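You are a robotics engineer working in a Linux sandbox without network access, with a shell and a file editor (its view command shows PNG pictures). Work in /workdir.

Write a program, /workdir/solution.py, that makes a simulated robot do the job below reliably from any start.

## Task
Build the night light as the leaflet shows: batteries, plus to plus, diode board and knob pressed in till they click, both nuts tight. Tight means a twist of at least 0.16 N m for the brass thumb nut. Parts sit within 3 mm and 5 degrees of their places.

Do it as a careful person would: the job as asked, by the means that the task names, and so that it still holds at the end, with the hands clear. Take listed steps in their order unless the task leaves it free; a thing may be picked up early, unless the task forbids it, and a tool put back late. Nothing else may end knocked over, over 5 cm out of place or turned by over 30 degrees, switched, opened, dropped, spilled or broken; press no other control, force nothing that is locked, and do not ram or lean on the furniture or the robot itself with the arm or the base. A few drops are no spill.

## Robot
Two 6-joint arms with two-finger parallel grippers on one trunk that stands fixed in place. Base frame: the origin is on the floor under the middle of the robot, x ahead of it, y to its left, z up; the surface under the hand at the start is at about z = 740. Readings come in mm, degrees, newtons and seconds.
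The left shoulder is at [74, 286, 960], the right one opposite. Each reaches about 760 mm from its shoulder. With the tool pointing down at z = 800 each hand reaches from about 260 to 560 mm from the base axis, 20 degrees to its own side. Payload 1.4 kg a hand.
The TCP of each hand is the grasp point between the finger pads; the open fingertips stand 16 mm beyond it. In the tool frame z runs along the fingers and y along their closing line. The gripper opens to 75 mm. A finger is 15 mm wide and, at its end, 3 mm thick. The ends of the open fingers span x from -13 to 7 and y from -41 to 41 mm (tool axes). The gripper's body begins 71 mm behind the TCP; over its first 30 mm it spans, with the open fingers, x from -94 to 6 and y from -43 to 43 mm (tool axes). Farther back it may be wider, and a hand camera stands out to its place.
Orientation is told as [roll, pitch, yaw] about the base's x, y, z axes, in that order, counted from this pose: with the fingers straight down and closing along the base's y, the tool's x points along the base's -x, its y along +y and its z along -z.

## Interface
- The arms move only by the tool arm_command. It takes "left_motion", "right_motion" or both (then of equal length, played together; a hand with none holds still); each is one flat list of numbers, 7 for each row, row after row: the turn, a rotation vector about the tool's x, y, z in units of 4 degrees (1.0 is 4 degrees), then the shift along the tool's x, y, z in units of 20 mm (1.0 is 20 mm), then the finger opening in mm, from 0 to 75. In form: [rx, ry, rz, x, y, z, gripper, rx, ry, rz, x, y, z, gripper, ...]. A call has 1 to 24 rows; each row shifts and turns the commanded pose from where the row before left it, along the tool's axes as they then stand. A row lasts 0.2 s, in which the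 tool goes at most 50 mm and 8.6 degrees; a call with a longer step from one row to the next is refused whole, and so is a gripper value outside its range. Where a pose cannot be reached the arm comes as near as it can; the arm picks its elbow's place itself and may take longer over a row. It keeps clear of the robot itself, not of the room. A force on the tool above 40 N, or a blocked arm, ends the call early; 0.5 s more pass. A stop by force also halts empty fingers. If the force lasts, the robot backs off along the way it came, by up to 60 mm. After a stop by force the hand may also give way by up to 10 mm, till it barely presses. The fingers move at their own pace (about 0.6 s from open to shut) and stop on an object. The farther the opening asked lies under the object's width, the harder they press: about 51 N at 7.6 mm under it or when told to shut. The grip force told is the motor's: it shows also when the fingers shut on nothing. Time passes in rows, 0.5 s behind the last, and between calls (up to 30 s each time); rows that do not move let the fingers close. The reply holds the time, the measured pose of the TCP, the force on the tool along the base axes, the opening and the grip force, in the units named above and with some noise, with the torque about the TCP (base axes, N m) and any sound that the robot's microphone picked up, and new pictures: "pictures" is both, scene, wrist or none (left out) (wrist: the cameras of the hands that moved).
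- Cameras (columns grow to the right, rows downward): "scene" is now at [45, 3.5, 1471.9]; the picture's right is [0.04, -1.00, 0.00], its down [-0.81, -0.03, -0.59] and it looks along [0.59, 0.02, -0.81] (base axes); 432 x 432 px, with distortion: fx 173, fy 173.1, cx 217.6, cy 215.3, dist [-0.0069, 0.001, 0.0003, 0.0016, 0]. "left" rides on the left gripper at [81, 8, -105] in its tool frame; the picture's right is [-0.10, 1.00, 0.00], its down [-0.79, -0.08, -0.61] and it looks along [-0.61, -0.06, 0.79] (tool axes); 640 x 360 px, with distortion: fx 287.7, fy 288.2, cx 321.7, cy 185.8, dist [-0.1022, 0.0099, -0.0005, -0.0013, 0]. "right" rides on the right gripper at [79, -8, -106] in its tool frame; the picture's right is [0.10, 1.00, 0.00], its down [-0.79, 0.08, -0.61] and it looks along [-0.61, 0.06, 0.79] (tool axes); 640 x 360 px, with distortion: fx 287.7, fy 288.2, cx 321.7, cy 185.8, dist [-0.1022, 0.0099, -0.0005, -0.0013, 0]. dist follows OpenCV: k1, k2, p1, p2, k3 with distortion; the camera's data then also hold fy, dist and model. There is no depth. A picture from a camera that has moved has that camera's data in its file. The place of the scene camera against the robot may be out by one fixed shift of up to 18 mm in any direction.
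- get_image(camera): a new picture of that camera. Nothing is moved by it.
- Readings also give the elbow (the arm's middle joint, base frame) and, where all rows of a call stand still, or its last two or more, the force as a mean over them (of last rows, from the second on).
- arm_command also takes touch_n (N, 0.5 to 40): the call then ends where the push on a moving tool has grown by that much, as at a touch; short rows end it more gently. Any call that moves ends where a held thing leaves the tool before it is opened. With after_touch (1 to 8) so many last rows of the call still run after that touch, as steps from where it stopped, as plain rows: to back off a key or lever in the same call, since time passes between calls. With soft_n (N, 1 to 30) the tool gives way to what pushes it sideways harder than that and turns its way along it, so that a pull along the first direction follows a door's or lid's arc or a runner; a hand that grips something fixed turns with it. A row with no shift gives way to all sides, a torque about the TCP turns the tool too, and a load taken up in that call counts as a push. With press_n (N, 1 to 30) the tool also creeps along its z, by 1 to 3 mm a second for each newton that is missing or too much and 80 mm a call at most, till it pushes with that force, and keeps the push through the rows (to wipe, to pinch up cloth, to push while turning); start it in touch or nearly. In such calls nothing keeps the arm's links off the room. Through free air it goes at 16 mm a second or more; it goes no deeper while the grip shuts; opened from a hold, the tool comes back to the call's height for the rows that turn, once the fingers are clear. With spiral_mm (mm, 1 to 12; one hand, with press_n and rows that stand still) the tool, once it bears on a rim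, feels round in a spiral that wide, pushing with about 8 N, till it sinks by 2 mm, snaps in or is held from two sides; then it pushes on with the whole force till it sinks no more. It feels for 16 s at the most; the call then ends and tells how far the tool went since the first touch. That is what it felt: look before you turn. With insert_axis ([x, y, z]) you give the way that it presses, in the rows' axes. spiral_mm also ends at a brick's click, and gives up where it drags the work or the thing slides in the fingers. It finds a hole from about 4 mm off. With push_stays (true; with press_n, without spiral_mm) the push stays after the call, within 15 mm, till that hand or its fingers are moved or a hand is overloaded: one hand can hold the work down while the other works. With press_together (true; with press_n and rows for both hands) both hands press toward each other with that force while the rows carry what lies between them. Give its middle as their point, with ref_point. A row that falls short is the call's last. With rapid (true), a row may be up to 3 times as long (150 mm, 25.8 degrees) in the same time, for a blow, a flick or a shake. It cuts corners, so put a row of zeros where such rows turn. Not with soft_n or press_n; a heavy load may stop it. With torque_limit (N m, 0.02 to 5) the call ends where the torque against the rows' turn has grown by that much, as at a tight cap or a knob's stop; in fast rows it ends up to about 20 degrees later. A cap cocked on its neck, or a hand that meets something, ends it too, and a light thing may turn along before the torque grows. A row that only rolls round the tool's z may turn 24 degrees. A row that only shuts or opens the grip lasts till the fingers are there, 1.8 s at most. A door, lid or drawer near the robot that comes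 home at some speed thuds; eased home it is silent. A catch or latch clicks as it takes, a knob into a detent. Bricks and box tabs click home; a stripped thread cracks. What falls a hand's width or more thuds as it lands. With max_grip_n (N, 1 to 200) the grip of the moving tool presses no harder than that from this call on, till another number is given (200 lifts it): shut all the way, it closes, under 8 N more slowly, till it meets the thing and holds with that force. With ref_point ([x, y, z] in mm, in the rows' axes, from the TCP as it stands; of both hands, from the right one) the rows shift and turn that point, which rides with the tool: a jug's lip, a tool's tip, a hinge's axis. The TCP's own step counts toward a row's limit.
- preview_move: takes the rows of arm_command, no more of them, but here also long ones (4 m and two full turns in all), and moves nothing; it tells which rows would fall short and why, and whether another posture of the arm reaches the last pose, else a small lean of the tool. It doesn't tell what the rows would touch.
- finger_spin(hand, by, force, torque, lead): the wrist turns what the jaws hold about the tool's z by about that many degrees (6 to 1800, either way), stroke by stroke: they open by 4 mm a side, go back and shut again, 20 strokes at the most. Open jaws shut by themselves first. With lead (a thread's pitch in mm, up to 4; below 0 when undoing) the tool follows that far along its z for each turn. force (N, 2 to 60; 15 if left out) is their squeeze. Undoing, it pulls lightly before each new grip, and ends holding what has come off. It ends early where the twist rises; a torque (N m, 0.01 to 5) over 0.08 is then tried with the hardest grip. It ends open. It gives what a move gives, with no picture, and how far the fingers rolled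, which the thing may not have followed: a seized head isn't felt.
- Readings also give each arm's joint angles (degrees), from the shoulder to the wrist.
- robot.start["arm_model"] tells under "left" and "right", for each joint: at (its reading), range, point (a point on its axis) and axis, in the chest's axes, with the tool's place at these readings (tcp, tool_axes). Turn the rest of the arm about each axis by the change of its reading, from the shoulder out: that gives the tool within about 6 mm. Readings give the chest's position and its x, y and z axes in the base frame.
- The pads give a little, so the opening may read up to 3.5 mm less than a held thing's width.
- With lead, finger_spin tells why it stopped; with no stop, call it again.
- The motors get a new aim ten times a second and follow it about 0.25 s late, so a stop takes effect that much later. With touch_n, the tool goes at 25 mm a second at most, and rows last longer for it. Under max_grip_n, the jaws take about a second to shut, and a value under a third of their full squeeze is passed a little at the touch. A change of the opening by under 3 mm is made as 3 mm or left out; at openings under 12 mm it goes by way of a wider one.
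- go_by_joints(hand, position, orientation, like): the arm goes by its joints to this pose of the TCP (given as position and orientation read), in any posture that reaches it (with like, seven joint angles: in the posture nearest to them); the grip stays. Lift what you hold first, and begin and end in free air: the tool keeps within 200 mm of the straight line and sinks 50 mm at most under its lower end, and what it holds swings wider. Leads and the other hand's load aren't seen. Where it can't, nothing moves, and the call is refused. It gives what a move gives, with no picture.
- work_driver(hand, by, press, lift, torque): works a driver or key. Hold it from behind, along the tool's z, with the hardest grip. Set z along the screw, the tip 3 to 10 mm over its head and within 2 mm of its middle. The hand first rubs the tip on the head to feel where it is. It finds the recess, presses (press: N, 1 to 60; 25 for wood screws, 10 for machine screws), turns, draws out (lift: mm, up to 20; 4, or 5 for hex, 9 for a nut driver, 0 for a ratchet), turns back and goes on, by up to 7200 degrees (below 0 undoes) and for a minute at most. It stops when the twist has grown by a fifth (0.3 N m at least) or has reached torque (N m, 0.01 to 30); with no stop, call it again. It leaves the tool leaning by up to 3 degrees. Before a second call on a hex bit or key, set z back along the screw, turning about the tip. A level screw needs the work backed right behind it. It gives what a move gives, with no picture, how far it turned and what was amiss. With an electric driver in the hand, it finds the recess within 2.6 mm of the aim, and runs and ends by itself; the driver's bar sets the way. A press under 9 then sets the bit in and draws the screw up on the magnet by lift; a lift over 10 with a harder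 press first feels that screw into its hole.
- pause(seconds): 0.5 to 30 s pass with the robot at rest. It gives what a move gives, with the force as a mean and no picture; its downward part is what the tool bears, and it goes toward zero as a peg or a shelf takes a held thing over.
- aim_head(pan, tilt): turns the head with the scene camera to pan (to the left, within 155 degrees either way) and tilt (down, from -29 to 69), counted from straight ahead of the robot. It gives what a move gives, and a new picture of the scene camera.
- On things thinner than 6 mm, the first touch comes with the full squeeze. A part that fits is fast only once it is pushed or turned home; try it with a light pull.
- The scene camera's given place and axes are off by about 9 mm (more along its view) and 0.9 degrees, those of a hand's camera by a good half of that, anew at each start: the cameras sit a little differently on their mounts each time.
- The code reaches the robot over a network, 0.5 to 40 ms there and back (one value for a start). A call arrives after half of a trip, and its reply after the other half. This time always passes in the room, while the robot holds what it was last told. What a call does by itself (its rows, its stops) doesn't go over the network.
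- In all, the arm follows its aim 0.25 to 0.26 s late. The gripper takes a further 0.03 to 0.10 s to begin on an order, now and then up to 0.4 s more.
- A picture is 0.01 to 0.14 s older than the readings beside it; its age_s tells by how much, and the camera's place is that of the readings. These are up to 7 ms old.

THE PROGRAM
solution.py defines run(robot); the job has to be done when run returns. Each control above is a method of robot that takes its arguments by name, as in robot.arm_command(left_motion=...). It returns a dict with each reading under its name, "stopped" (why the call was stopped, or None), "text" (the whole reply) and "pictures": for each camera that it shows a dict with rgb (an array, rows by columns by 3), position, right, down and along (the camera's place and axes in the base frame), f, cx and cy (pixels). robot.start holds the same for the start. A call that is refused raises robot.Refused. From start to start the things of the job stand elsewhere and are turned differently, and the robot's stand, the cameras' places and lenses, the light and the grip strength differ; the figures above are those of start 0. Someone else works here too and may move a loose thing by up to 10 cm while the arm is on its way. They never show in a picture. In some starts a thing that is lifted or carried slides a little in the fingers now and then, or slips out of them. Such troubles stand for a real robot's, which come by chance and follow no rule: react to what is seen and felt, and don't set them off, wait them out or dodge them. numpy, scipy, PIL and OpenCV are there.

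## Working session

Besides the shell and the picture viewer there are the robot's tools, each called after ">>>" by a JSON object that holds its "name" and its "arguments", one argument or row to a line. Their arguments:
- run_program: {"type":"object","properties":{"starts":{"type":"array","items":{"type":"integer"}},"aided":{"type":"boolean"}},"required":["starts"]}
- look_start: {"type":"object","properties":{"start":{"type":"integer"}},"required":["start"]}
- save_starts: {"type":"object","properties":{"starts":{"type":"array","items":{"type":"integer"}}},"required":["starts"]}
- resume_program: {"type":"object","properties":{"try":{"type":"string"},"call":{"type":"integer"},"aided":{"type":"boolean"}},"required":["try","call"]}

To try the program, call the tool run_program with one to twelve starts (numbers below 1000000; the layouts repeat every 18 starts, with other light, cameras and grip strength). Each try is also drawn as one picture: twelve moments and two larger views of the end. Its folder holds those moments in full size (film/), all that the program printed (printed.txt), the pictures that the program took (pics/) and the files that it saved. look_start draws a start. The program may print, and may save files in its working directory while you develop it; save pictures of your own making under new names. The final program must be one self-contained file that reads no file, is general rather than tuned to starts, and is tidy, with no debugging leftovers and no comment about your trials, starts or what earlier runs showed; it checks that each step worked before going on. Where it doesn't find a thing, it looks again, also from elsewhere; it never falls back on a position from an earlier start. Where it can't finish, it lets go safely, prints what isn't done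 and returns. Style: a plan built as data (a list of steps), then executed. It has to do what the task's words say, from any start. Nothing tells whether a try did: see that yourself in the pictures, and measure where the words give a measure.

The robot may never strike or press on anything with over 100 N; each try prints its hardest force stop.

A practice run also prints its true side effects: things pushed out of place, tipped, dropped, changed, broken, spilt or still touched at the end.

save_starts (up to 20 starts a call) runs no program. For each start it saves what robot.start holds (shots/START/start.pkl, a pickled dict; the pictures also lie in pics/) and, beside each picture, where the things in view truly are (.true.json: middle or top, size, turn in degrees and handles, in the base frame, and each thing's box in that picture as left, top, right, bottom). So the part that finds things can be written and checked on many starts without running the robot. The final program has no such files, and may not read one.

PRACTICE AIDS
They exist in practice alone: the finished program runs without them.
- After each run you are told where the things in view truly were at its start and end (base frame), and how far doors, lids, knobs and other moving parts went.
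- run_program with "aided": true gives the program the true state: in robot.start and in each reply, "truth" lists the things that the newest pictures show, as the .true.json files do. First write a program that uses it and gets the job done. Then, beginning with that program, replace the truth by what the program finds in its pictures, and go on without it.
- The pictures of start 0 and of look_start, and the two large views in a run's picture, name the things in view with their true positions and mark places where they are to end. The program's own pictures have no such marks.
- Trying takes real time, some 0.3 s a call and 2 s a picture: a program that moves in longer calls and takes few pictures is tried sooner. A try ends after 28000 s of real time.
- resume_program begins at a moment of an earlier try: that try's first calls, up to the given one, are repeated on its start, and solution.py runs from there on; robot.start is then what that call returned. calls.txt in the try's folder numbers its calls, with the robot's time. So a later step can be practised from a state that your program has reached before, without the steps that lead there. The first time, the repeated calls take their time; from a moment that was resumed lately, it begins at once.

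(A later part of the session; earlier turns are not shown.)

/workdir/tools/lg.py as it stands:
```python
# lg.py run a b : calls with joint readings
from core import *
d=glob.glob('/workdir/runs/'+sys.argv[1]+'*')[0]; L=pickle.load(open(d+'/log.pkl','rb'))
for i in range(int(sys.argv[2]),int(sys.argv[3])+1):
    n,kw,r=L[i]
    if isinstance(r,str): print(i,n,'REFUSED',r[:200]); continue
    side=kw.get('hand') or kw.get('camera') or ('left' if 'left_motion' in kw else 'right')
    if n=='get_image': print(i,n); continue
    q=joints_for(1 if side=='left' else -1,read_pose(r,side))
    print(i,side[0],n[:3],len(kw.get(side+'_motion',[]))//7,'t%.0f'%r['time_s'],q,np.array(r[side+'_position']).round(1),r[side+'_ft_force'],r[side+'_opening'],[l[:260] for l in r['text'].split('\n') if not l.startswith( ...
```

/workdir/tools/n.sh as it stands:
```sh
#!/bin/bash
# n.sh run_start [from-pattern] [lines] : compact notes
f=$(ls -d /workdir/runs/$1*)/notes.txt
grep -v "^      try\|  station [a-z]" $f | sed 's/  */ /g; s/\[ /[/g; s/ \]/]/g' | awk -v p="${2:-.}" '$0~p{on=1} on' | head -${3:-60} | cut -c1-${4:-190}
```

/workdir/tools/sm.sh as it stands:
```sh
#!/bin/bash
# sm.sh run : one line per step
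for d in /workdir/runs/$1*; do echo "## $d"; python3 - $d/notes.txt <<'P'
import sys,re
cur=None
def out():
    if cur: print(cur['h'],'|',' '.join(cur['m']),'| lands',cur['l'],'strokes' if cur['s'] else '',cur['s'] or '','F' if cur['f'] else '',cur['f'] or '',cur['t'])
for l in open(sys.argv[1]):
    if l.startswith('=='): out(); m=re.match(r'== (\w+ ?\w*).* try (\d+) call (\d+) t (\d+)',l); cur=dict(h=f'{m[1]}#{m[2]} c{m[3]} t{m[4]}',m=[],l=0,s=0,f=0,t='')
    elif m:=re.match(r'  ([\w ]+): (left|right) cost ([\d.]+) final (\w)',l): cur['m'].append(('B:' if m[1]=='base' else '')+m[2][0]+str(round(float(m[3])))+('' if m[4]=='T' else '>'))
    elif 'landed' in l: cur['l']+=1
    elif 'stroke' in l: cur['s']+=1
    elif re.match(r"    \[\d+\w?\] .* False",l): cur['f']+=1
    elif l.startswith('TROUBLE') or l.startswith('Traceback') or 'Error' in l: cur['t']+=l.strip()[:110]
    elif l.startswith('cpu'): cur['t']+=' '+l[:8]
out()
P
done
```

>>> {"name": "run_program", "arguments": {
  "starts": [216,217,218,219,220,221,222,223,224,225,226,227],
  "aided": false
}}

```text
start 216: the program ran to its end; ended at 1319 s after 771 calls; force stops 0; side effects: none; picture: runs/039_start216/film.png
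truly, at the start (base frame, mm): night light base middle [466.0, 14.0, 769.0], turned 51.0 degrees; walnut frame middle [386.0, 297.0, 761.0], turned 121.0 degrees; white acrylic frame middle [588.0, 418.0, 754.0], turned 116.0 degrees; slotted top plate middle [487.0, 338.0, 761.0], turned -76.0 degrees; orange acrylic pane middle [523.0, -229.0, 775.0], turned -90.0 degrees; green acrylic pane middle [598.0, -357.0, 793.0], turned -90.0 degrees; blue acrylic pane middle [598.0, -229.0, 810.0], turned -90.0 degrees; diode board middle [339.0, -364.0, 745.0], turned -78.0 degrees; dimmer knob middle [375.0, -150.0, 747.0], turned -57.0 degrees; blue battery middle [439.0, -167.0, 753.0], turned 103.0 degrees; blue battery middle [456.0, -270.0, 753.0], turned 18.0 degrees; brass thumb nut middle [664.0, -342.0, 747.0], turned 71.0 degrees; brass thumb nut middle [449.0, -429.0, 753.0], turned -174.0 degrees; pane parts board middle [503.0, -295.0, 750.0], turned -90.0 degrees; frame parts board middle [487.0, 338.0, 748.0], turned -76.0 degrees
truly, at the end (base frame, mm): night light base middle [392.0, 28.0, 769.0], turned -86.0 degrees; walnut frame middle [392.0, 29.0, 763.0], turned 94.0 degrees; white acrylic frame middle [392.0, 28.0, 773.0], turned 93.0 degrees; slotted top plate middle [392.0, 28.0, 783.0], turned -86.0 degrees; orange acrylic pane middle [378.0, -12.0, 799.0], turned -87.0 degrees; green acrylic pane middle [394.0, -11.0, 817.0], turned -87.0 degrees; blue acrylic pane middle [410.0, -10.0, 834.0], turned -86.0 degrees; brass thumb nut middle [386.0, 132.0, 795.0], turned 58.0 degrees; brass thumb nut middle [399.0, -75.0, 795.0], turned -77.0 degrees; frame parts board middle [486.0, 338.0, 748.0], turned -76.0 degrees; pane parts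 board middle [469.0, -290.0, 750.0], turned -93.0 degrees
green pane: the green pane cannot be brought within reach
green pane: the green pane cannot be brought within reach
The night light is built.

start 217: the program ran to its end; ended at 1066 s after 610 calls; force stops 0; side effects: none; picture: runs/039_start217/film.png
truly, at the start (base frame, mm): night light base middle [386.0, 109.0, 769.0], turned 157.0 degrees; walnut frame middle [364.0, 348.0, 759.0], turned 107.0 degrees; white acrylic frame middle [553.0, 425.0, 761.0], turned -87.0 degrees; slotted top plate middle [463.0, 421.0, 761.0], turned -87.0 degrees; orange acrylic pane middle [473.0, -129.0, 775.0], turned -90.0 degrees; green acrylic pane middle [548.0, -257.0, 793.0], turned -90.0 degrees; blue acrylic pane middle [548.0, -129.0, 810.0], turned -90.0 degrees; diode board middle [304.0, -331.0, 749.0], turned 52.0 degrees; dimmer knob middle [313.0, -119.0, 750.0], turned 128.0 degrees; blue battery middle [399.0, -176.0, 753.0], turned 81.0 degrees; blue battery middle [319.0, -160.0, 752.0], turned 176.0 degrees; brass thumb nut middle [440.0, -238.0, 753.0], turned 67.0 degrees; brass thumb nut middle [430.0, -345.0, 747.0], turned -12.0 degrees; pane parts board middle [453.0, -195.0, 750.0], turned -90.0 degrees
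truly, at the end (base frame, mm): night light base middle [402.0, 102.0, 769.0], turned -120.0 degrees; walnut frame middle [402.0, 102.0, 763.0], turned -121.0 degrees; white acrylic frame middle [403.0, 102.0, 773.0], turned 60.0 degrees; slotted top plate middle [402.0, 103.0, 783.0], turned -120.0 degrees; orange acrylic pane middle [368.0, 76.0, 799.0], turned -120.0 degrees; green acrylic pane middle [382.0, 68.0, 817.0], turned -120.0 degrees; blue acrylic pane middle [396.0, 60.0, 834.0], turned -120.0 degrees; diode board middle [382.0, 68.0, 763.0], turned 60.0 degrees; dimmer knob middle [415.0, 123.0, 797.0], turned 6.0 degrees; brass thumb nut middle [455.0, 192.0, 795.0], turned 31.0 degrees; brass thumb nut middle [350.0, 13.0, 795.0], turned -147.0 degrees; frame parts board middle [463.0, 421.0, 748.0], turned -87.0 degrees; pane parts board middle [452.0, -195.0, 750.0], turned -90.0 degrees
The night light is built.

start 218: the program ran to its end; ended at 1900 s after 1151 calls; force stops 0; side effects: light pine is still touched; picture: runs/039_start218/film.png
truly, at the start (base frame, mm): night light base middle [347.0, 91.0, 769.0], turned -137.0 degrees; walnut frame middle [213.0, 494.0, 755.0], turned -83.0 degrees; white acrylic frame middle [435.0, 442.0, 758.0], turned -72.0 degrees; slotted top plate middle [327.0, 400.0, 761.0], turned -89.0 degrees; orange acrylic pane middle [373.0, -179.0, 775.0], turned -90.0 degrees; green acrylic pane middle [448.0, -307.0, 793.0], turned -90.0 degrees; blue acrylic pane middle [448.0, -179.0, 810.0], turned -90.0 degrees; diode board middle [218.0, -297.0, 750.0], turned -7.0 degrees; dimmer knob middle [218.0, -151.0, 751.0], turned -57.0 degrees; blue battery middle [244.0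, -203.0, 753.0], turned 160.0 degrees; blue battery middle [273.0, -70.0, 747.0], turned 2.0 degrees; brass thumb nut middle [514.0, -279.0, 747.0], turned 73.0 degrees; brass thumb nut middle [331.0, -281.0, 753.0], turned -62.0 degrees; pane parts board middle [353.0, -245.0, 750.0], turned -90.0 degrees; night light leaflet middle [659.0, 34.0, 873.0], turned -92.0 degrees; frame parts board middle [327.0, 400.0, 748.0], turned -89.0 degrees
truly, at the end (base frame, mm): night light base middle [352.0, 48.0, 769.0], turned -59.0 degrees; walnut frame middle [351.0, 48.0, 763.0], turned 121.0 degrees; white acrylic frame middle [352.0, 47.0, 773.0], turned 121.0 degrees; slotted top plate middle [351.0, 48.0, 783.0], turned -59.0 degrees; orange acrylic pane middle [358.0, 5.0, 799.0], turned -59.0 degrees; green acrylic pane middle [374.0, 12.0, 842.0], turned -58.0 degrees; blue acrylic pane middle [448.0, -179.0, 810.0], turned -90.0 degrees; diode board middle [372.0, 14.0, 763.0], turned -59.0 degrees; dimmer knob middle [339.0, 68.0, 797.0], turned 33.0 degrees; brass thumb nut middle [406.0, -41.0, 795.0], turned 112.0 degrees; brass thumb nut middle [297.0, 136.0, 795.0], turned -47.0 degrees; frame parts board middle [327.0, 400.0, 748.0], turned -89.0 degrees; night light leaflet middle [659.0, 34.0, 873.0], turned -92.0 degrees; pane parts board middle [353.0, -245.0, 750.0], turned -90.0 degrees
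first battery, plus to plus: the fingers have not closed on the base
first battery, plus to plus: the fingers have not closed on the base
white frame: the white frame does not sit in the hand as it should
second nut: the nut does not sit in the hand as it should
second nut: the nut does not sit in the hand as it should
second nut: the nut does not sit in the hand as it should
second nut: the nut does not sit in the hand as it should
second nut: the nut does not sit in the hand as it should
second nut: the nut does not sit in the hand as it should
knob: the knob does not find its way into its place
EXC tions)
                 ~~~~~~~~~~~~~~~~~~~~~~^^^^^^^^^^^^^^^^^^^^^^^^^^^^^^^^^^^^^^^^^^^^^^^^^^^^^^^^^^^^^
  File "solution.py", line 2608, in call
    if r.get('time_s', 0) > CAP: raise RuntimeError('time cap')
                                 ^^^^^^^^^^^^^^^^^^^^^^^^^^^^^^
RuntimeError: time cap

start 219: the program ran to its end; ended at 1233 s after 796 calls; force stops 0; side effects: none; picture: runs/039_start219/film.png
truly, at the start (base frame, mm): night light base middle [482.0, 1.0, 769.0], turned -159.0 degrees; walnut frame middle [397.0, 324.0, 755.0], turned -99.0 degrees; white acrylic frame middle [614.0, 367.0, 756.0], turned 79.0 degrees; slotted top plate middle [516.0, 347.0, 761.0], turned -95.0 degrees; orange acrylic pane middle [523.0, -229.0, 775.0], turned -90.0 degrees; green acrylic pane middle [598.0, -357.0, 793.0], turned -90.0 degrees; blue acrylic pane middle [598.0, -229.0, 810.0], turned -90.0 degrees; diode board middle [450.0, -340.0, 751.0], turned 142.0 degrees; dimmer knob middle [444.0, -244.0, 753.0], turned -93.0 degrees; blue battery middle [442.0, -162.0, 753.0], turned 62.0 degrees; blue battery middle [403.0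, -205.0, 753.0], turned -90.0 degrees; brass thumb nut middle [372.0, -448.0, 747.0], turned -57.0 degrees; brass thumb nut middle [340.0, -349.0, 747.0], turned -166.0 degrees; pane parts board middle [503.0, -295.0, 750.0], turned -90.0 degrees; frame parts board middle [516.0, 347.0, 748.0], turned -95.0 degrees
truly, at the end (base frame, mm): night light base middle [378.0, 5.0, 769.0], turned 90.0 degrees; walnut frame middle [378.0, 5.0, 763.0], turned 90.0 degrees; white acrylic frame middle [378.0, 5.0, 773.0], turned 90.0 degrees; slotted top plate middle [378.0, 5.0, 783.0], turned 90.0 degrees; orange acrylic pane middle [394.0, 45.0, 799.0], turned 90.0 degrees; green acrylic pane middle [378.0, 45.0, 817.0], turned 90.0 degrees; blue acrylic pane middle [362.0, 45.0, 834.0], turned 90.0 degrees; dimmer knob middle [378.0, -19.0, 797.0], turned -2.0 degrees; brass thumb nut middle [378.0, 109.0, 795.0], turned 176.0 degrees; brass thumb nut middle [378.0, -99.0, 795.0], turned -58.0 degrees; frame parts board middle [515.0, 347.0, 748.0], turned -95.0 degrees; pane parts board middle [469.0, -290.0, 750.0], turned -93.0 degrees
blue pane: the fingers do not come round the blue pane
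The night light is built.

start 220: the program ran to its end; ended at 1121 s after 689 calls; force stops 0; side effects: none; picture: runs/039_start220/film.png
truly, at the start (base frame, mm): night light base middle [412.0, 142.0, 769.0], turned 155.0 degrees; walnut frame middle [326.0, 485.0, 760.0], turned -93.0 degrees; white acrylic frame middle [550.0, 528.0, 755.0], turned -85.0 degrees; slotted top plate middle [433.0, 468.0, 761.0], turned -93.0 degrees; orange acrylic pane middle [458.0, -134.0, 775.0], turned -84.0 degrees; green acrylic pane middle [547.0, -253.0, 793.0], turned -84.0 degrees; blue acrylic pane middle [533.0, -126.0, 810.0], turned -84.0 degrees; diode board middle [353.0, -315.0, 751.0], turned 92.0 degrees; dimmer knob middle [331.0, -175.0, 753.0], turned -175.0 degrees; blue battery middle [419.0, -190.0, 753.0], turned 91.0 degrees; blue battery middle [337.0, -123.0, 753.0], turned -84.0 degrees; brass thumb nut middle [357.0, -225.0, 753.0], turned -142.0 degrees; brass thumb nut middle [414.0, -263.0, 753.0], turned -62.0 degrees; pane parts board middle [446.0, -202.0, 750.0], turned -84.0 degrees; frame parts board middle [433.0, 468.0, 748.0], turned -93.0 degrees; night light leaflet middle [753.0, 93.0, 873.0], turned -87.0 degrees
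truly, at the end (base frame, mm): night light base middle [328.0, 77.0, 769.0], turned 90.0 degrees; walnut frame middle [329.0, 77.0, 763.0], turned 90.0 degrees; white acrylic frame middle [328.0, 77.0, 773.0], turned 90.0 degrees; slotted top plate middle [328.0, 77.0, 783.0], turned 90.0 degrees; orange acrylic pane middle [344.0, 117.0, 799.0], turned 90.0 degrees; blue acrylic pane middle [312.0, 117.0, 834.0], turned 90.0 degrees; dimmer knob middle [329.0, 53.0, 797.0], turned -84.0 degrees; brass thumb nut middle [329.0, -27.0, 795.0], turned -13.0 degrees; brass thumb nut middle [328.0, 181.0, 795.0], turned -37.0 degrees; frame parts board middle [433.0, 468.0, 748.0], turned -93.0 degrees; pane parts board middle [446.0, -202.0, 750.0], turned -84.0 degrees
The night light is built.

start 221: the program ran to its end; ended at 1038 s after 636 calls; force stops 0; side effects: none; picture: runs/039_start221/film.png
truly, at the start (base frame, mm): night light base middle [419.0, 187.0, 769.0], turned -60.0 degrees; walnut frame middle [294.0, 470.0, 761.0], turned -89.0 degrees; white acrylic frame middle [522.0, 517.0, 750.0], turned -115.0 degrees; slotted top plate middle [394.0, 527.0, 759.0], turned 94.0 degrees; orange acrylic pane middle [423.0, -79.0, 775.0], turned -90.0 degrees; green acrylic pane middle [498.0, -207.0, 793.0], turned -90.0 degrees; blue acrylic pane middle [498.0, -79.0, 810.0], turned -90.0 degrees; diode board middle [282.0, -300.0, 748.0], turned -26.0 degrees; dimmer knob middle [377.0, -13.0, 753.0], turned 64.0 degrees; blue battery middle [305.0, -110.0, 753.0], turned 176.0 degrees; blue battery middle [294.0, -20.0, 753.0], turned -85.0 degrees; brass thumb nut middle [378.0, -302.0, 747.0], turned -90.0 degrees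; brass thumb nut middle [237.0, -168.0, 747.0], turned 46.0 degrees; pane parts board middle [403.0, -145.0, 750.0], turned -90.0 degrees; frame parts board middle [384.0, 472.0, 748.0], turned -89.0 degrees; night light leaflet middle [674.0, 116.0, 873.0], turned -95.0 degrees
truly, at the end (base frame, mm): night light base middle [296.0, 150.0, 769.0], turned -89.0 degrees; walnut frame middle [296.0, 151.0, 763.0], turned 91.0 degrees; white acrylic frame middle [296.0, 151.0, 773.0], turned 91.0 degrees; slotted top plate middle [296.0, 151.0, 783.0], turned -89.0 degrees; orange acrylic pane middle [281.0, 110.0, 799.0], turned -89.0 degrees; green acrylic pane middle [296.0, 110.0, 817.0], turned -89.0 degrees; blue acrylic pane middle [312.0, 111.0, 834.0], turned -89.0 degrees; diode board middle [297.0, 110.0, 763.0], turned 91.0 degrees; dimmer knob middle [296.0, 174.0, 797.0], turned -26.0 degrees; brass thumb nut middle [294.0, 254.0, 795.0], turned -13.0 degrees; brass thumb nut middle [298.0, 46.0, 795.0], turned -133.0 degrees; frame parts board middle [384.0, 472.0, 748.0], turned -89.0 degrees; pane parts board middle [403.0, -145.0, 750.0], turned -90.0 degrees
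top plate: the left arm has stopped short: stopped in row 9 (left hand): the held thing left the tool; the commanded pose is now the measured one
The night light is built.

start 222: the program ran to its end; ended at 1089 s after 644 calls; force stops 0; side effects: none; picture: runs/039_start222/film.png
truly, at the start (base frame, mm): night light base middle [447.0, 39.0, 769.0], turned 137.0 degrees; walnut frame middle [366.0, 334.0, 761.0], turned 80.0 degrees; white acrylic frame middle [587.0, 385.0, 758.0], turned -68.0 degrees; slotted top plate middle [477.0, 323.0, 761.0], turned -86.0 degrees; orange acrylic pane middle [523.0, -229.0, 775.0], turned -90.0 degrees; green acrylic pane middle [598.0, -357.0, 793.0], turned -90.0 degrees; blue acrylic pane middle [598.0, -229.0, 810.0], turned -90.0 degrees; diode board middle [354.0, -425.0, 749.0], turned 76.0 degrees; blue battery middle [337.0, -272.0, 747.0], turned -83.0 degrees; blue battery middle [405.0, -174.0, 753.0], turned 22.0 degrees; brass thumb nut middle [657.0, -334.0, 747.0], turned 159.0 degrees; brass thumb nut middle [665.0, -421.0, 747.0], turned -72.0 degrees; pane parts board middle [503.0, -295.0, 750.0], turned -90.0 degrees; frame parts board middle [477.0, 323.0, 748.0], turned -86.0 degrees
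truly, at the end (base frame, mm): night light base middle [370.0, 2.0, 769.0], turned 91.0 degrees; walnut frame middle [370.0, 2.0, 763.0], turned -90.0 degrees; white acrylic frame middle [370.0, 2.0, 773.0], turned -90.0 degrees; slotted top plate middle [370.0, 3.0, 783.0], turned 90.0 degrees; blue acrylic pane middle [356.0, 42.0, 834.0], turned 90.0 degrees; diode board middle [370.0, 42.0, 763.0], turned 90.0 degrees; dimmer knob middle [370.0, -22.0, 797.0], turned -157.0 degrees; brass thumb nut middle [369.0, 106.0, 795.0], turned 151.0 degrees; brass thumb nut middle [371.0, -102.0, 795.0], turned 43.0 degrees; frame parts board middle [477.0, 323.0, 748.0], turned -86.0 degrees; pane parts board middle [471.0, -290.0, 750.0], turned -93.0 degrees
The night light is built.

start 223: the program ran to its end; ended at 1901 s after 1082 calls; force stops 0; side effects: light nut2 is still touched; picture: runs/039_start223/film.png
truly, at the start (base frame, mm): night light base middle [472.0, 153.0, 769.0], turned 131.0 degrees; walnut frame middle [421.0, 585.0, 761.0], turned -94.0 degrees; white acrylic frame middle [634.0, 550.0, 755.0], turned -73.0 degrees; slotted top plate middle [518.0, 489.0, 761.0], turned -90.0 degrees; orange acrylic pane middle [523.0, -79.0, 775.0], turned -90.0 degrees; green acrylic pane middle [598.0, -207.0, 793.0], turned -90.0 degrees; blue acrylic pane middle [598.0, -79.0, 810.0], turned -90.0 degrees; diode board middle [460.0, -226.0, 751.0], turned 116.0 degrees; dimmer knob middle [463.0, -22.0, 753.0], turned 88.0 degrees; blue battery middle [377.0, -25.0, 753.0], turned 155.0 degrees; blue battery middle [393.0, -116.0, 753.0], turned 156.0 degrees; brass thumb nut middle [344.0, -286.0, 747.0], turned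 -102.0 degrees; brass thumb nut middle [334.0, -166.0, 747.0], turned -50.0 degrees; frame parts board middle [518.0, 489.0, 748.0], turned -90.0 degrees; pane parts board middle [503.0, -145.0, 750.0], turned -90.0 degrees
truly, at the end (base frame, mm): night light base middle [361.0, 151.0, 769.0], turned -92.0 degrees; walnut frame middle [361.0, 151.0, 763.0], turned -92.0 degrees; white acrylic frame middle [361.0, 151.0, 773.0], turned 88.0 degrees; slotted top plate middle [360.0, 151.0, 786.0], turned -92.0 degrees; orange acrylic pane middle [523.0, -79.0, 775.0], turned -90.0 degrees; green acrylic pane middle [598.0, -207.0, 793.0], turned -90.0 degrees; blue acrylic pane middle [598.0, -79.0, 810.0], turned -90.0 degrees; diode board middle [359.0, 111.0, 763.0], turned 88.0 degrees; dimmer knob middle [463.0, -22.0, 753.0], turned 88.0 degrees; brass thumb nut middle [344.0, -286.0, 747.0], turned -102.0 degrees; brass thumb nut middle [358.0, 45.0, 810.0], turned -140.0 degrees; pane parts board middle [503.0, -145.0, 750.0], turned -90.0 degrees; night light leaflet middle [787.0, 131.0, 873.0], turned -92.0 degrees
first battery, plus to plus: the left arm has stopped short: stopped in row 5 (left hand): the held thing left the tool; the commanded pose is now the measured one
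walnut frame: the base is not where it was
walnut frame: the base is nowhere to be seen
white frame: the left arm has stopped short: stopped in row 9 (left hand): the held thing left the tool; the commanded pose is now the measured one
first nut: the base is not where it was
first nut: the base is not where it was
first nut: the base is not where it was
EXC tions)
                 ~~~~~~~~~~~~~~~~~~~~~~^^^^^^^^^^^^^^^^^^^^^^^^^^^^^^^^^^^^^^^^^^^^^^^^^^^^^^^^^^^^^
  File "solution.py", line 2608, in call
    if r.get('time_s', 0) > CAP: raise RuntimeError('time cap')
                                 ^^^^^^^^^^^^^^^^^^^^^^^^^^^^^^
RuntimeError: time cap

start 224: the program ran to its end; ended at 1543 s after 849 calls; force stops 0; side effects: none; picture: runs/039_start224/film.png
truly, at the start (base frame, mm): night light base middle [307.0, 125.0, 769.0], turned -167.0 degrees; walnut frame middle [234.0, 441.0, 761.0], turned 79.0 degrees; white acrylic frame middle [437.0, 393.0, 761.0], turned -104.0 degrees; slotted top plate middle [341.0, 408.0, 761.0], turned 73.0 degrees; orange acrylic pane middle [373.0, -179.0, 775.0], turned -90.0 degrees; green acrylic pane middle [448.0, -307.0, 793.0], turned -90.0 degrees; blue acrylic pane middle [448.0, -179.0, 810.0], turned -90.0 degrees; diode board middle [277.0, -399.0, 748.0], turned -2.0 degrees; dimmer knob middle [245.0, -227.0, 753.0], turned -84.0 degrees; blue battery middle [325.0, -74.0, 747.0], turned -176.0 degrees; blue battery middle [237.0, -171.0, 753.0], turned -68.0 degrees; brass thumb nut middle [197.0, -262.0, 747.0], turned -99.0 degrees; pane parts board middle [353.0, -245.0, 750.0], turned -90.0 degrees; frame parts board middle [349.0, 415.0, 748.0], turned -104.0 degrees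; night light leaflet middle [628.0, -1.0, 873.0], turned -87.0 degrees
truly, at the end (base frame, mm): night light base middle [302.0, 94.0, 769.0], turned -94.0 degrees; walnut frame middle [302.0, 93.0, 763.0], turned -94.0 degrees; white acrylic frame middle [302.0, 93.0, 773.0], turned 86.0 degrees; slotted top plate middle [303.0, 94.0, 783.0], turned -94.0 degrees; orange acrylic pane middle [284.0, 55.0, 799.0], turned -94.0 degrees; green acrylic pane middle [300.0, 54.0, 817.0], turned -94.0 degrees; blue acrylic pane middle [316.0, 53.0, 834.0], turned -94.0 degrees; dimmer knob middle [304.0, 118.0, 797.0], turned 153.0 degrees; brass thumb nut middle [309.0, 198.0, 795.0], turned -31.0 degrees; brass thumb nut middle [295.0, -10.0, 795.0], turned -5.0 degrees; frame parts board middle [349.0, 415.0, 748.0], turned -104.0 degrees; pane parts board middle [353.0, -245.0, 750.0], turned -90.0 degrees
blue pane: the blue pane does not stand in its slot
blue pane: the blue pane is not where it was
blue pane: the blue pane is nowhere to be seen
Not done: blue pane

start 225: the program ran to its end; ended at 1116 s after 716 calls; force stops 1, the hardest at 40 N; side effects: none; picture: runs/039_start225/film.png
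truly, at the start (base frame, mm): night light base middle [392.0, 24.0, 769.0], turned -111.0 degrees; walnut frame middle [383.0, 331.0, 761.0], turned -89.0 degrees; white acrylic frame middle [585.0, 403.0, 756.0], turned 81.0 degrees; slotted top plate middle [473.0, 333.0, 761.0], turned -89.0 degrees; orange acrylic pane middle [473.0, -229.0, 775.0], turned -90.0 degrees; green acrylic pane middle [548.0, -357.0, 793.0], turned -90.0 degrees; blue acrylic pane middle [548.0, -229.0, 810.0], turned -90.0 degrees; diode board middle [342.0, -410.0, 751.0], turned -25.0 degrees; dimmer knob middle [426.0, -150.0, 750.0], turned 168.0 degrees; blue battery middle [340.0, -188.0, 753.0], turned -173.0 degrees; blue battery middle [361.0, -259.0, 753.0], turned 47.0 degrees; brass thumb nut middle [290.0, -311.0, 747.0], turned 103.0 degrees; brass thumb nut middle [613.0, -347.0, 747.0], turned -133.0 degrees; pane parts board middle [453.0, -295.0, 750.0], turned -90.0 degrees; frame parts board middle [473.0, 333.0, 748.0], turned -89.0 degrees
truly, at the end (base frame, mm): night light base middle [395.0, 26.0, 769.0], turned -107.0 degrees; walnut frame middle [395.0, 27.0, 763.0], turned -107.0 degrees; white acrylic frame middle [395.0, 27.0, 773.0], turned -107.0 degrees; slotted top plate middle [395.0, 27.0, 783.0], turned -107.0 degrees; orange acrylic pane middle [368.0, -7.0, 799.0], turned -107.0 degrees; green acrylic pane middle [383.0, -11.0, 817.0], turned -107.0 degrees; blue acrylic pane middle [399.0, -16.0, 834.0], turned -107.0 degrees; diode board middle [383.0, -12.0, 763.0], turned 73.0 degrees; dimmer knob middle [402.0, 49.0, 797.0], turned 151.0 degrees; brass thumb nut middle [364.0, -73.0, 795.0], turned 180.0 degrees; brass thumb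 nut middle [426.0, 126.0, 795.0], turned -89.0 degrees; frame parts board middle [473.0, 333.0, 748.0], turned -89.0 degrees; pane parts board middle [453.0, -295.0, 750.0], turned -90.0 degrees
second battery, plus to plus: the battery does not sit in the hand as it should
The night light is built.

start 226: the program ran to its end; ended at 1153 s after 737 calls; force stops 0; side effects: none; picture: runs/039_start226/film.png
truly, at the start (base frame, mm): night light base middle [507.0, 39.0, 769.0], turned 25.0 degrees; walnut frame middle [426.0, 285.0, 761.0], turned -89.0 degrees; white acrylic frame middle [606.0, 287.0, 761.0], turned -89.0 degrees; slotted top plate middle [516.0, 286.0, 761.0], turned -89.0 degrees; orange acrylic pane middle [523.0, -229.0, 775.0], turned -90.0 degrees; green acrylic pane middle [598.0, -357.0, 793.0], turned -90.0 degrees; blue acrylic pane middle [598.0, -229.0, 810.0], turned -90.0 degrees; diode board middle [367.0, -451.0, 745.0], turned 177.0 degrees; dimmer knob middle [366.0, -285.0, 751.0], turned 72.0 degrees; blue battery middle [491.0, -180.0, 753.0], turned -92.0 degrees; blue battery middle [400.0, -163.0, 753.0], turned -27.0 degrees; brass thumb nut middle [468.0, -340.0, 753.0], turned 90.0 degrees; brass thumb nut middle [384.0, -352.0, 753.0], turned 66.0 degrees; pane parts board middle [503.0, -295.0, 750.0], turned -90.0 degrees; frame parts board middle [516.0, 286.0, 748.0], turned -89.0 degrees
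truly, at the end (base frame, mm): night light base middle [417.0, 3.0, 769.0], turned -89.0 degrees; walnut frame middle [417.0, 3.0, 763.0], turned -89.0 degrees; white acrylic frame middle [417.0, 3.0, 773.0], turned 91.0 degrees; slotted top plate middle [417.0, 3.0, 783.0], turned -89.0 degrees; orange acrylic pane middle [402.0, -38.0, 799.0], turned -89.0 degrees; green acrylic pane middle [418.0, -37.0, 817.0], turned -89.0 degrees; blue acrylic pane middle [434.0, -37.0, 834.0], turned -89.0 degrees; dimmer knob middle [417.0, 27.0, 797.0], turned 10.0 degrees; brass thumb nut middle [419.0, -101.0, 795.0], turned -174.0 degrees; brass thumb nut middle [415.0, 107.0, 795.0], turned 87.0 degrees; pane parts board middle [472.0, -290.0, 750.0], turned -93.0 degrees; frame parts board middle [516.0, 286.0, 748.0], turned -89.0 degrees
The night light is built.

start 227: the program ran to its end; ended at 1334 s after 794 calls; force stops 0; side effects: none; picture: runs/039_start227/film.png
truly, at the start (base frame, mm): night light base middle [513.0, 44.0, 769.0], turned 175.0 degrees; walnut frame middle [409.0, 336.0, 761.0], turned -101.0 degrees; white acrylic frame middle [586.0, 303.0, 761.0], turned -101.0 degrees; slotted top plate middle [497.0, 320.0, 761.0], turned -101.0 degrees; orange acrylic pane middle [523.0, -229.0, 775.0], turned -90.0 degrees; green acrylic pane middle [598.0, -357.0, 793.0], turned -90.0 degrees; blue acrylic pane middle [598.0, -229.0, 810.0], turned -90.0 degrees; diode board middle [394.0, -396.0, 751.0], turned 94.0 degrees; dimmer knob middle [416.0, -302.0, 753.0], turned -163.0 degrees; blue battery middle [377.0, -269.0, 753.0], turned 177.0 degrees; blue battery middle [298.0, -217.0, 747.0], turned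 102.0 degrees; brass thumb nut middle [338.0, -333.0, 747.0], turned 45.0 degrees; brass thumb nut middle [479.0, -424.0, 753.0], turned 147.0 degrees; frame parts board middle [497.0, 320.0, 748.0], turned -101.0 degrees
truly, at the end (base frame, mm): night light base middle [410.0, 1.0, 769.0], turned 118.0 degrees; walnut frame middle [410.0, 1.0, 763.0], turned 118.0 degrees; white acrylic frame middle [411.0, 1.0, 773.0], turned 118.0 degrees; slotted top plate middle [410.0, 0.0, 783.0], turned 118.0 degrees; orange acrylic pane middle [405.0, 43.0, 799.0], turned 119.0 degrees; green acrylic pane middle [391.0, 35.0, 817.0], turned 118.0 degrees; blue acrylic pane middle [377.0, 28.0, 834.0], turned 118.0 degrees; dimmer knob middle [422.0, -20.0, 797.0], turned -44.0 degrees; brass thumb nut middle [361.0, 92.0, 795.0], turned -60.0 degrees; brass thumb nut middle [460.0, -91.0, 795.0], turned -115.0 degrees; frame parts board middle [497.0, 320.0, 748.0], turned -101.0 degrees; pane parts board middle [466.0, -292.0, 750.0], turned -92.0 degrees
green pane: the right arm does not reach that far
blue pane: the blue pane stands too far away
blue pane: the blue pane stands too far away
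blue pane: the right arm does not reach that far
The night light is built.
```

```bash
cd /workdir; tools/sm.sh 039_start218 | cut -c1-200; tools/sm.sh 039_start223| cut -c1-200; tools/sm.sh 039_start224| cut -c1-200
```

```text
## /workdir/runs/039_start218
first battery#0 c0 t0 | B:l0 | lands 0   F 1 TROUBLE call 46: the fingers have not closed on the base
first battery#1 c46 t125 | B:l0 | lands 0     TROUBLE call 63: the fingers have not closed on the base
first battery#2 c63 t166 | B:r1 r13> r4 | lands 1     
second battery#0 c136 t291 | r11> r3 | lands 1     
diode board#0 c189 t366 | r5 | lands 1     
walnut frame#0 c224 t419 | l19> l2 | lands 1     
white frame#0 c276 t507 | l1 | lands 0   F 1 TROUBLE call 284: the white frame does not sit in the hand as it should
white frame#1 c284 t527 | l3 | lands 2     
top plate#0 c340 t609 | l5 | lands 1     
first nut#0 c392 t673 | r2 | lands 1 strokes 11   
second nut#0 c494 t838 | r8> l0 | lands 0   F 1 TROUBLE call 522: the nut does not sit in the hand as it should
second nut#1 c522 t895 | l0 | lands 0   F 2 TROUBLE call 539: the nut does not sit in the hand as it should
second nut#2 c539 t925 | l0 | lands 0   F 2 TROUBLE call 555: the nut does not sit in the hand as it should
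second nut#3 c555 t952 | l0 | lands 0   F 4 TROUBLE call 615: the nut does not sit in the hand as it should
second nut#4 c615 t1093 | l0 | lands 0   F 2 TROUBLE call 630: the nut does not sit in the hand as it should
second nut#5 c630 t1118 | l0 | lands 0   F 2 TROUBLE call 647: the nut does not sit in the hand as it should
second nut#6 c647 t1149 | l2 | lands 2 strokes 11 F 4 
knob#0 c824 t1464 | r23> l0 | lands 9   F 3 TROUBLE call 1013: the knob does not find its way into its place
knob#1 c1013 t1701 | l0 | lands 2   F 1 
orange pane#0 c1075 t1782 | r0 | lands 2     
green pane#0 c1136 t1868 | r0 | lands 0     Traceback (most recent call last):if r.get('time_s', 0) > CAP: raise RuntimeError('time cap')RuntimeError: time cap cpu 389.
## /workdir/runs/039_start223
first battery#0 c0 t0 | B:l0 | lands 0     TROUBLE call 48: the left arm has stopped short: stopped in row 5 (left hand): the held thing left the tool; t
first battery#1 c48 t123 | l3 | lands 1     
second battery#0 c97 t190 | l3 | lands 1     
diode board#0 c131 t231 | r7> l0 | lands 1     
walnut frame#0 c187 t316 | l1 | lands 1   F 1 TROUBLE call 232: the base is not where it was
walnut frame#1 c232 t387 |  | lands 0     TROUBLE call 278: the base is nowhere to be seen
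walnut frame#2 c278 t497 | l4 | lands 3   F 1 
white frame#0 c497 t994 | l24> l1 | lands 0     TROUBLE call 521: the left arm has stopped short: stopped in row 9 (left hand): the held thing left the tool; 
white frame#1 c521 t1046 | l1 | lands 1     
top plate#0 c557 t1110 | l3 | lands 5     
first nut#0 c700 t1274 | B:l1 r0 | lands 0   F 1 TROUBLE call 741: the base is not where it was
first nut#1 c741 t1336 |  | lands 0   F 1 TROUBLE call 760: the base is not where it was
first nut#2 c760 t1394 |  | lands 8   F 4 TROUBLE call 979: the base is not where it was
first nut#3 c979 t1666 | l0 | lands 1   F 1 Traceback (most recent call last):if r.get('time_s', 0) > CAP: raise RuntimeError('time cap')RuntimeError: time cap cpu 586.
## /workdir/runs/039_start224
first battery#0 c0 t0 | B:r1 r7 | lands 1     
second battery#0 c82 t176 | r5 | lands 1     
diode board#0 c114 t223 | r1 | lands 1     
walnut frame#0 c145 t277 | l4 | lands 1     
white frame#0 c188 t342 | l1 | lands 1     
top plate#0 c223 t403 | l2 | lands 1     
first nut#0 c247 t447 | r2 | lands 1 strokes 11   
second nut#0 c348 t617 | r12> l0 | lands 1 strokes 11   
knob#0 c455 t803 | r0 | lands 1     
orange pane#0 c500 t861 | r1 | lands 1     
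green pane#0 c527 t899 | r2 | lands 1     
blue pane#0 c560 t943 | r2 | lands 1     TROUBLE call 596: the blue pane does not stand in its slot
blue pane#1 c596 t990 | l2 | lands 0   F 1 TROUBLE call 604: the blue pane is not where it was
blue pane#2 c604 t1010 |  | lands 0   F 2 TROUBLE call 687: the blue pane is nowhere to be seen
blue pane#3 c687 t1178 |  | lands 0   F 4  cpu 257.
```

View /workdir/runs/039_start223/film.png

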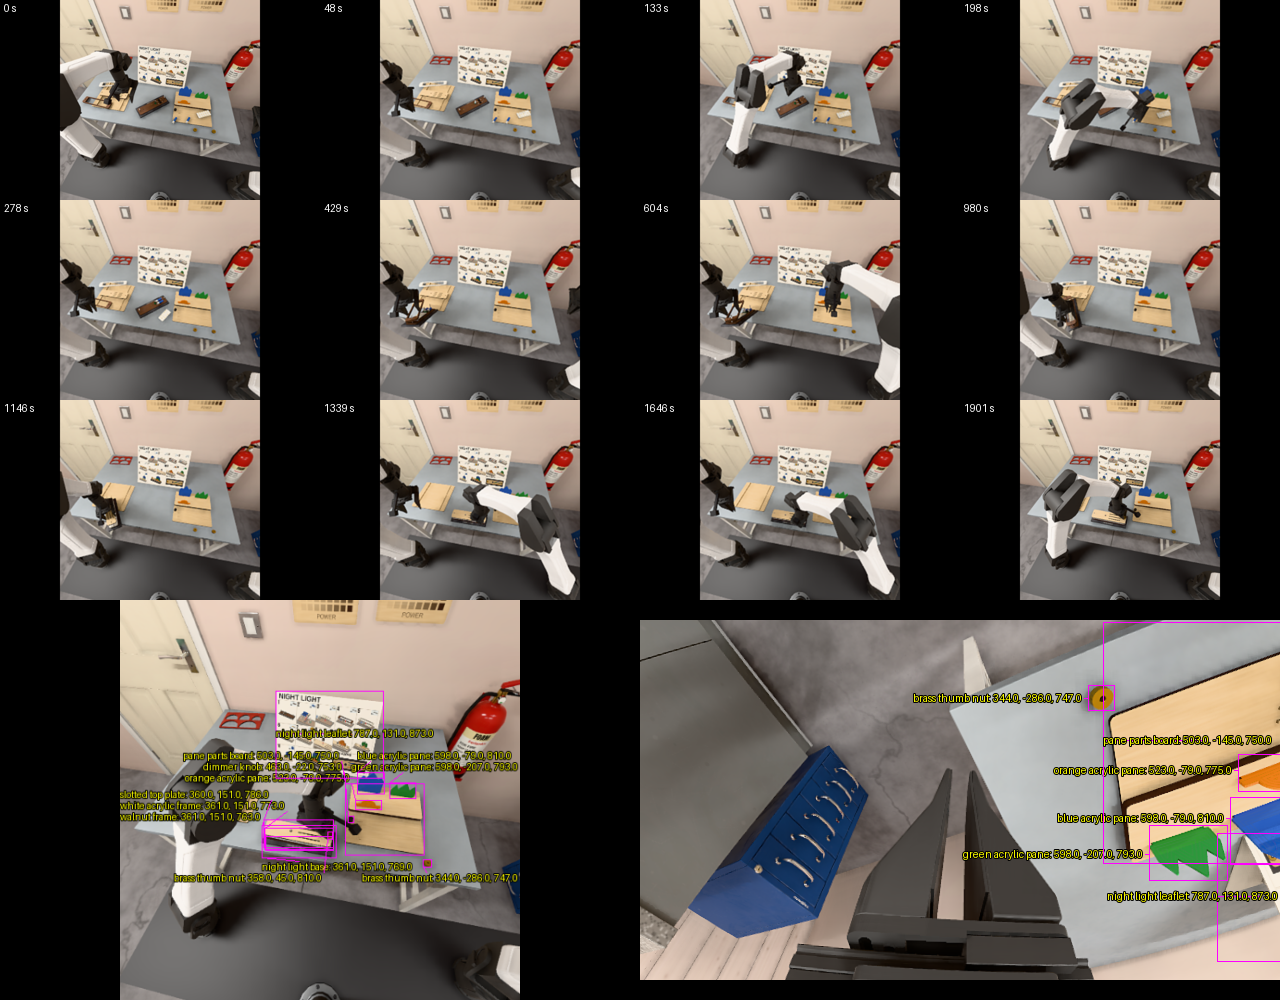

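```bash
cd /workdir && tools/n.sh 039_start223 "== walnut frame try 0" 110 180
```

```text
== walnut frame try 0 call 187 t 316
 station 205 [368.2 150. 743. 0. 0. -90.] 83.0 88.3
 walnut frame: left cost 1.4 final True gap 8.0 tool [53.5 0. 18.3 0. -0. 180.] goal [468.18 154.37 757.56 0.01 0.06 131.42]
 [189l] walnut frame True 0.91/316/1.4 slip 0 
 [190l] walnut frame True 0.97/289/1.5 slip 0 
 steer 0 miss 1.62 [0. 0. 0. 0.28 -0.32 0.]
 grasp err [-0.36 1.2 -0.82 0.06 -0.03 -0.35]
 [194l] walnut frame True 0.88/225/1.1 slip 0 
 in hand [0.09 0.17 0.84 0.53 0.04 0.73] 57.0 [-0.6, 0.2, -2.6]
 [197l] base True 0.93/228/1.2 slip 0 
 [197l] walnut frame True 0.95/247/1.3 slip 0 
 [199l] base True 0.95/232/1.8 slip 0 
 [199l] walnut frame True 0.61/153/1.1 slip 0 
 steer 5 miss 0.42 [0. 0.82 0. -0.07 0.07 -0.02]
 [205l] base True 0.97/229/1.9 slip 0 
 [205l] walnut frame True 0.84/214/1.1 slip 0 
 steer 1 miss 0.48 [0. 0.75 0. -0.09 -0.07 -0.03]
 [207l] base True 0.97/228/2.0 slip 0 
 [207l] walnut frame True 0.73/217/1.0 slip 1 
 steer 3 miss 0.39 [0. 0.44 0. -0.01 -0.11 0.01]
 [211l] base True 0.98/235/3.0 slip 0 
 [211l] walnut frame True 0.79/215/2.3 slip 0 
 steer 5 miss 0.59 [0. 0.53 0. -0.02 -0.12 -0.11]
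 hover [-1.01 -1.03 41.29] 3.836135707583253 [18. 42. 85. 54. 89. -31.] [-0.04 -0.47 -0.09 -0.16 0.12 0.02]
 sunk [0.89 -0.18 35.4] -2.0499578499873223 [-2.5, 0.8, 1.9]
 sunk [1.05 -0.49 35.02] -2.43044556065513 [-3.1, 1.3, 3.4]
 rubbed [1.03 0. 33.24] -4.212519394326591 [-0.4, 0.6, 2.5]
 [220l] base True 0.99/201/1.2 slip 0 
 [220l] walnut frame True 0.71/196/1.9 slip 0 
 landed [0. 0.] [0.89 -1.3 33.49] -3.9557718650750076 
 lowered [0.12 -1.24 16.94] [0.7, -0.6, 7.6]
 lowered [0.48 -1.72 13.88] [0.4, -0.1, 12.2]
 lowered [0.37 -1.26 13.06] [-1.4, 0.6, 11.3]
 lowered [1.35 -1.41 12.08] [-0.9, -0.3, 6.1]
 lowered [1.67 -1.57 11.] [-1.0, 0.0, 5.8]
 [226l] base True 0.97/201/1.4 slip 0 
 [226l] walnut frame True 0.56/125/3.3 slip 0.25 
 down [1.96 1. 33.61 1.94 -1.36 6.76]
 [232l] base False 0.50/103/3.9 slip 1 
TROUBLE call 232: the base is not where it was
== walnut frame try 1 call 232 t 387
 found base False [468.1 154.41 743.01 0.01 0.07 131.37] [0. 0.]
 [246r] hand True 0.85/94/1.2 slip 0 
 [248r] hand True 0.75/82/1.2 slip 0 
 found base False [468.1 154.42 743.01 0.01 0.07 131.37] [0. 0.]
 [263r] hand True 0.84/92/1.4 slip 0 
 [265r] hand True 0.79/87/1.5 slip 0 
 found base False [468.1 154.43 743.01 0.01 0.07 131.37] [0. 0.]
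TROUBLE call 278: the base is nowhere to be seen
== walnut frame try 2 call 278 t 497
 found base False [468.1 154.43 743.01 0.01 0.07 131.37] [0. 0.]
 [289r] hand True 0.85/94/1.3 slip 0 
 [291r] hand True 0.76/84/1.1 slip 0 
 found base False [468.1 154.43 743.01 0.01 0.07 131.37] [0. 0.]
 [306r] hand True 0.85/94/1.0 slip 0 
 [308r] hand True 0.78/86/1.3 slip 0 
 found base False [468.1 154.44 743.01 0.01 0.07 131.37] [0. 0.]
 [325l] walnut frame True 0.82/252/1.5 slip 1 
 [330l] walnut frame False 0.33/147/2.7 slip 0 
 found walnut frame True [406.16 489.09 773.86 -8.8 8.23 94.5] [1035.5 487.]
 [340l] hand True 0.99/109/3.8 slip 0 
 [342l] hand True 0.92/101/2.0 slip 0 
 [359r] hand True 0.89/98/1.2 slip 0 
 [361r] hand True 0.73/80/1.1 slip 0 
 found base False [468.14 154.28 743.01 0. 0.07 131.36] [0. 0.]
 found pane board True [503.43 -145.49 740. -0.03 0. -89.77] [1650. 116.]
 found frame board True [516.32 488.83 739.99 0.01 0.01 -90.25] [757. 331.]
 found top plate True [515.45 488.63 756.36 0.12 0.49 -90.01] [1900. 173.]
 found walnut frame True [406.69 488.56 773.71 -8.38 -8.09 -84.97] [1390.8 609.]
 found white frame True [631.14 550. 749.34 9.03 8.43 106.61] [1097. 60.]
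 found orange pane True [523.65 -79.74 745.84 0.34 -0.35 -89.73] [191. 36.]
 found green pane True [598.94 -207.51 746.19 -0.41 0.02 -89.82] [378. 39.]
 found blue pane True [598.64 -79.26 746.23 -0.29 -0.19 -90.35] [343. 77.]
 found nut True [334.12 -167.22 740. -0.05 -0.02 -0.04] [423. 7.]
 found nut True [344.52 -287.86 740.12 -1.42 -0.86 -0.03] [468. 10.]
 found knob True [463.19 -22.47 746.04 -0. -0.04 -0.1] [347. 0.]
 found frame board True [516.39 488.91 739.99 0.01 0.02 -90.22] [731. 164.]
 [378l] hand True 0.96/106/3.4 slip 0 
 [380l] hand True 0.86/95/2.3 slip 0 
 [397r] hand True 0.85/94/0.9 slip 0 
 [399r] hand True 0.77/85/0.9 slip 0 
 found base True [350.66 429.72 743. 0.21 0. -146.39] [1719. 895.]
 walnut frame: left cost 3.8 final True gap 8.0 tool [83.5 0. 18.3 0. -0. 180.] goal [350.63 429.71 757.55 0.21 0. -146.39]
 [416l] walnut frame True 0.80/235/1.2 slip 0 
 [417l] walnut frame True 0.71/183/0.6 slip 0 
 steer 0 miss 1.10 [0. 0. 0. -0.14 -0.3 0.]
 grasp err [-0.17 0.12 -0.39 -0. -0.05 0.18]
 [422l] walnut frame True 0.85/155/1.4 slip 0 
 in hand [-0.2 -0.11 -0.03 -0.31 -0.5 -0.29] 57.0 [-0.4, -0.5, -3.1]
 [424l] base True 0.73/182/3.5 slip 0 
 [424l] walnut frame True 0.82/155/1.1 slip 0 
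 [426l] base True 0.68/166/1.9 slip 0 
 [426l] walnut frame True 0.85/159/1.4 slip 0 
 steer 5 miss 2.17 [0. 1.06 0. -0.47 -0.05 0.05]
 [432l] base True 0.68/168/2.0 slip 0 
 [432l] walnut frame True 0.92/173/1.7 slip 0 
 steer 5 miss 0.64 [0. 1.16 0. -0.13 -0.06 0.01]
 [438l] base True 0.68/169/2.8 slip 0 
 [438l] walnut frame True 0.89/168/1.6 slip 0 
 steer 1 miss 3.54 [0. 1.02 0. 0.72 0.28 0.2]
 [441l] base True 0.68/171/1.9 slip 0 
 [441l] walnut frame True 0.92/173/1.6 slip 0 
 steer 2 miss 2.90 [0. 1.08 0. 0.63 0.05 0.15]
 hover [-5.76 1.27 43.72] 6.270076730290043 [-23. 15. 128. 37. 88. 8.] [-0.06 -0.2 -0.53 -0.42 -0.03 -0.03]
 sunk [-4.71 1.24 35.63] -1.8209723824995763 [-0.8, -1.6, 4.0]
 rubbed [-4.89 1.44 35.51] -1.9448638466868715 [-0.4, 0.1, 5.8]
 rubbed [-5.16 1.5 35.27] -2.182031246778024 [-2.5, -1.3, 5.6]
 rubbed [-5.46 1.61 35.32] -2.1337429343980148 [-0.4, -0.9, 6.2]
 [448l] base True 0.79/199/4.1 slip 1 
 [448l] walnut frame True 0.84/154/4.4 slip 0 
```

```bash
cd /workdir && python3 tools/lg.py 039_start223 217 236 | cut -c1-220; cat tools/ovl.py | head -40; python3 tools/ovl.py 039_start223 2 1 - 211 220 226 232
```

```text
217 l arm 5 t360 [ 18.46  42.81  84.46  54.14  88.98 -30.54] [433.1 195.9 813.4] [-2.5, 0.8, 1.9] 57.0 
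218 l arm 2 t361 [ 18.42  42.84  84.5   54.08  88.98 -30.59] [433.2 196.2 813. ] [-3.1, 1.3, 3.4] 57.0 
219 l arm 18 t365 [ 18.51  43.02  84.63  53.71  89.06 -30.49] [433.3 195.7 811.2] [-0.4, 0.6, 2.5] 57.0 
220 get_image
221 l arm 7 t367 [ 19.09  42.99  88.99  47.35  89.96 -29.91] [432.8 194.1 793.1] [0.7, -0.6, 7.6] 57.0 
222 l arm 7 t369 [ 19.03  43.08  89.65  46.33  90.03 -30.16] [433.  194.8 789.8] [0.4, -0.1, 12.2] 57.0 
223 l arm 6 t371 [ 19.09  43.07  89.87  46.03  89.98 -30.1 ] [432.7 194.3 788.9] [-1.4, 0.6, 11.3] 57.0 
224 l arm 18 t375 [ 19.02  43.17  89.94  46.08  90.   -30.08] [431.9 195.1 788.1] [-0.9, -0.3, 6.1] 57.0 
225 l arm 18 t379 [ 18.96  43.37  89.86  46.1   89.96 -30.03] [431.8 195.4 787.1] [-1.0, 0.0, 5.8] 57.0 
226 get_image
227 l arm 8 t382 [ 18.94  42.37  88.73  48.24  89.74 -30.05] [432.6 194.6 798.4] [1.3, -1.1, -8.8] 57.0 
228 l go_ 0 t383 [ 18.88  42.36  88.72  48.32  89.65 -30.12] [432.5 194.9 798.5] [1.3, -0.8, -8.6] 57.0 
229 l arm 7 t385 [ 19.9   47.95  78.07  59.2   91.52 -28.88] [434.8 191.6 806.1] [-4.6, 1.8, -5.4] 57.0 
230 l arm 4 t386 [ 19.95  47.63  77.99  59.45  91.59 -29.33] [435.3 191.6 808.7] [-0.6, -0.3, -8.1] 57.0 
231 l arm 3 t387 [ 20.06  47.34  77.7   59.83  91.96 -29.53] [436.4 191.7 812. ] [1.0, 0.2, -7.7] 57.0 
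232 get_image
233 l arm 9 t390 [ 20.03  44.72  73.6   68.25  92.   -29.47] [430.6 194.1 850.7] [-0.3, -0.7, -9.8] 57.0 
234 l go_ 0 t391 [ 20.02  44.84  73.18  68.55  92.01 -29.47] [431.3 193.9 851.6] [-0.5, 0.3, -9.8] 57.0 
235 l arm 19 t395 [-29.35   4.33 107.52  70.74  90.46  -1.25] [263.6 417.1 949.7] [3.2, 2.0, -8.0] 57.0 
236 r go_ 0 t396 [-29.49   0.94 109.53  68.93  91.3   -0.19] [ 261.2 -418.3  953.8] [0.2, -0.3, -0.4] 54.6 
# ovl.py run cols scale crop|- call... : replays the run's own solution and draws the belief after the looks at these calls
from rs import *
run,cols,sc=sys.argv[1],int(sys.argv[2]),float(sys.argv[3]); crop=None if sys.argv[4]=='-' else [int(x) for x in sys.argv[4].split(',')]
calls=[int(a) for a in sys.argv[5:]]; ims={}
def hook(G):
    tr=G['View'].track
    def track(v,thing,*a,**k):
        r=tr(v,thing,*a,**k); n=v.source.robot.n
        if n in calls:
            o=overlay(v,[t for t in v.things if t.known],sc,crop); cv2.putText(o,str(n),(2,12),0,.45,(255,0,0),1); ims[n]=o
        return r
    G['View'].track=track
for n in sorted(calls)[::-1]:
    if n not in ims: from_snap(run,n,hook)
save('/workdir/view/a.png',grid([ims[n] for n in calls if n in ims],cols))
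```

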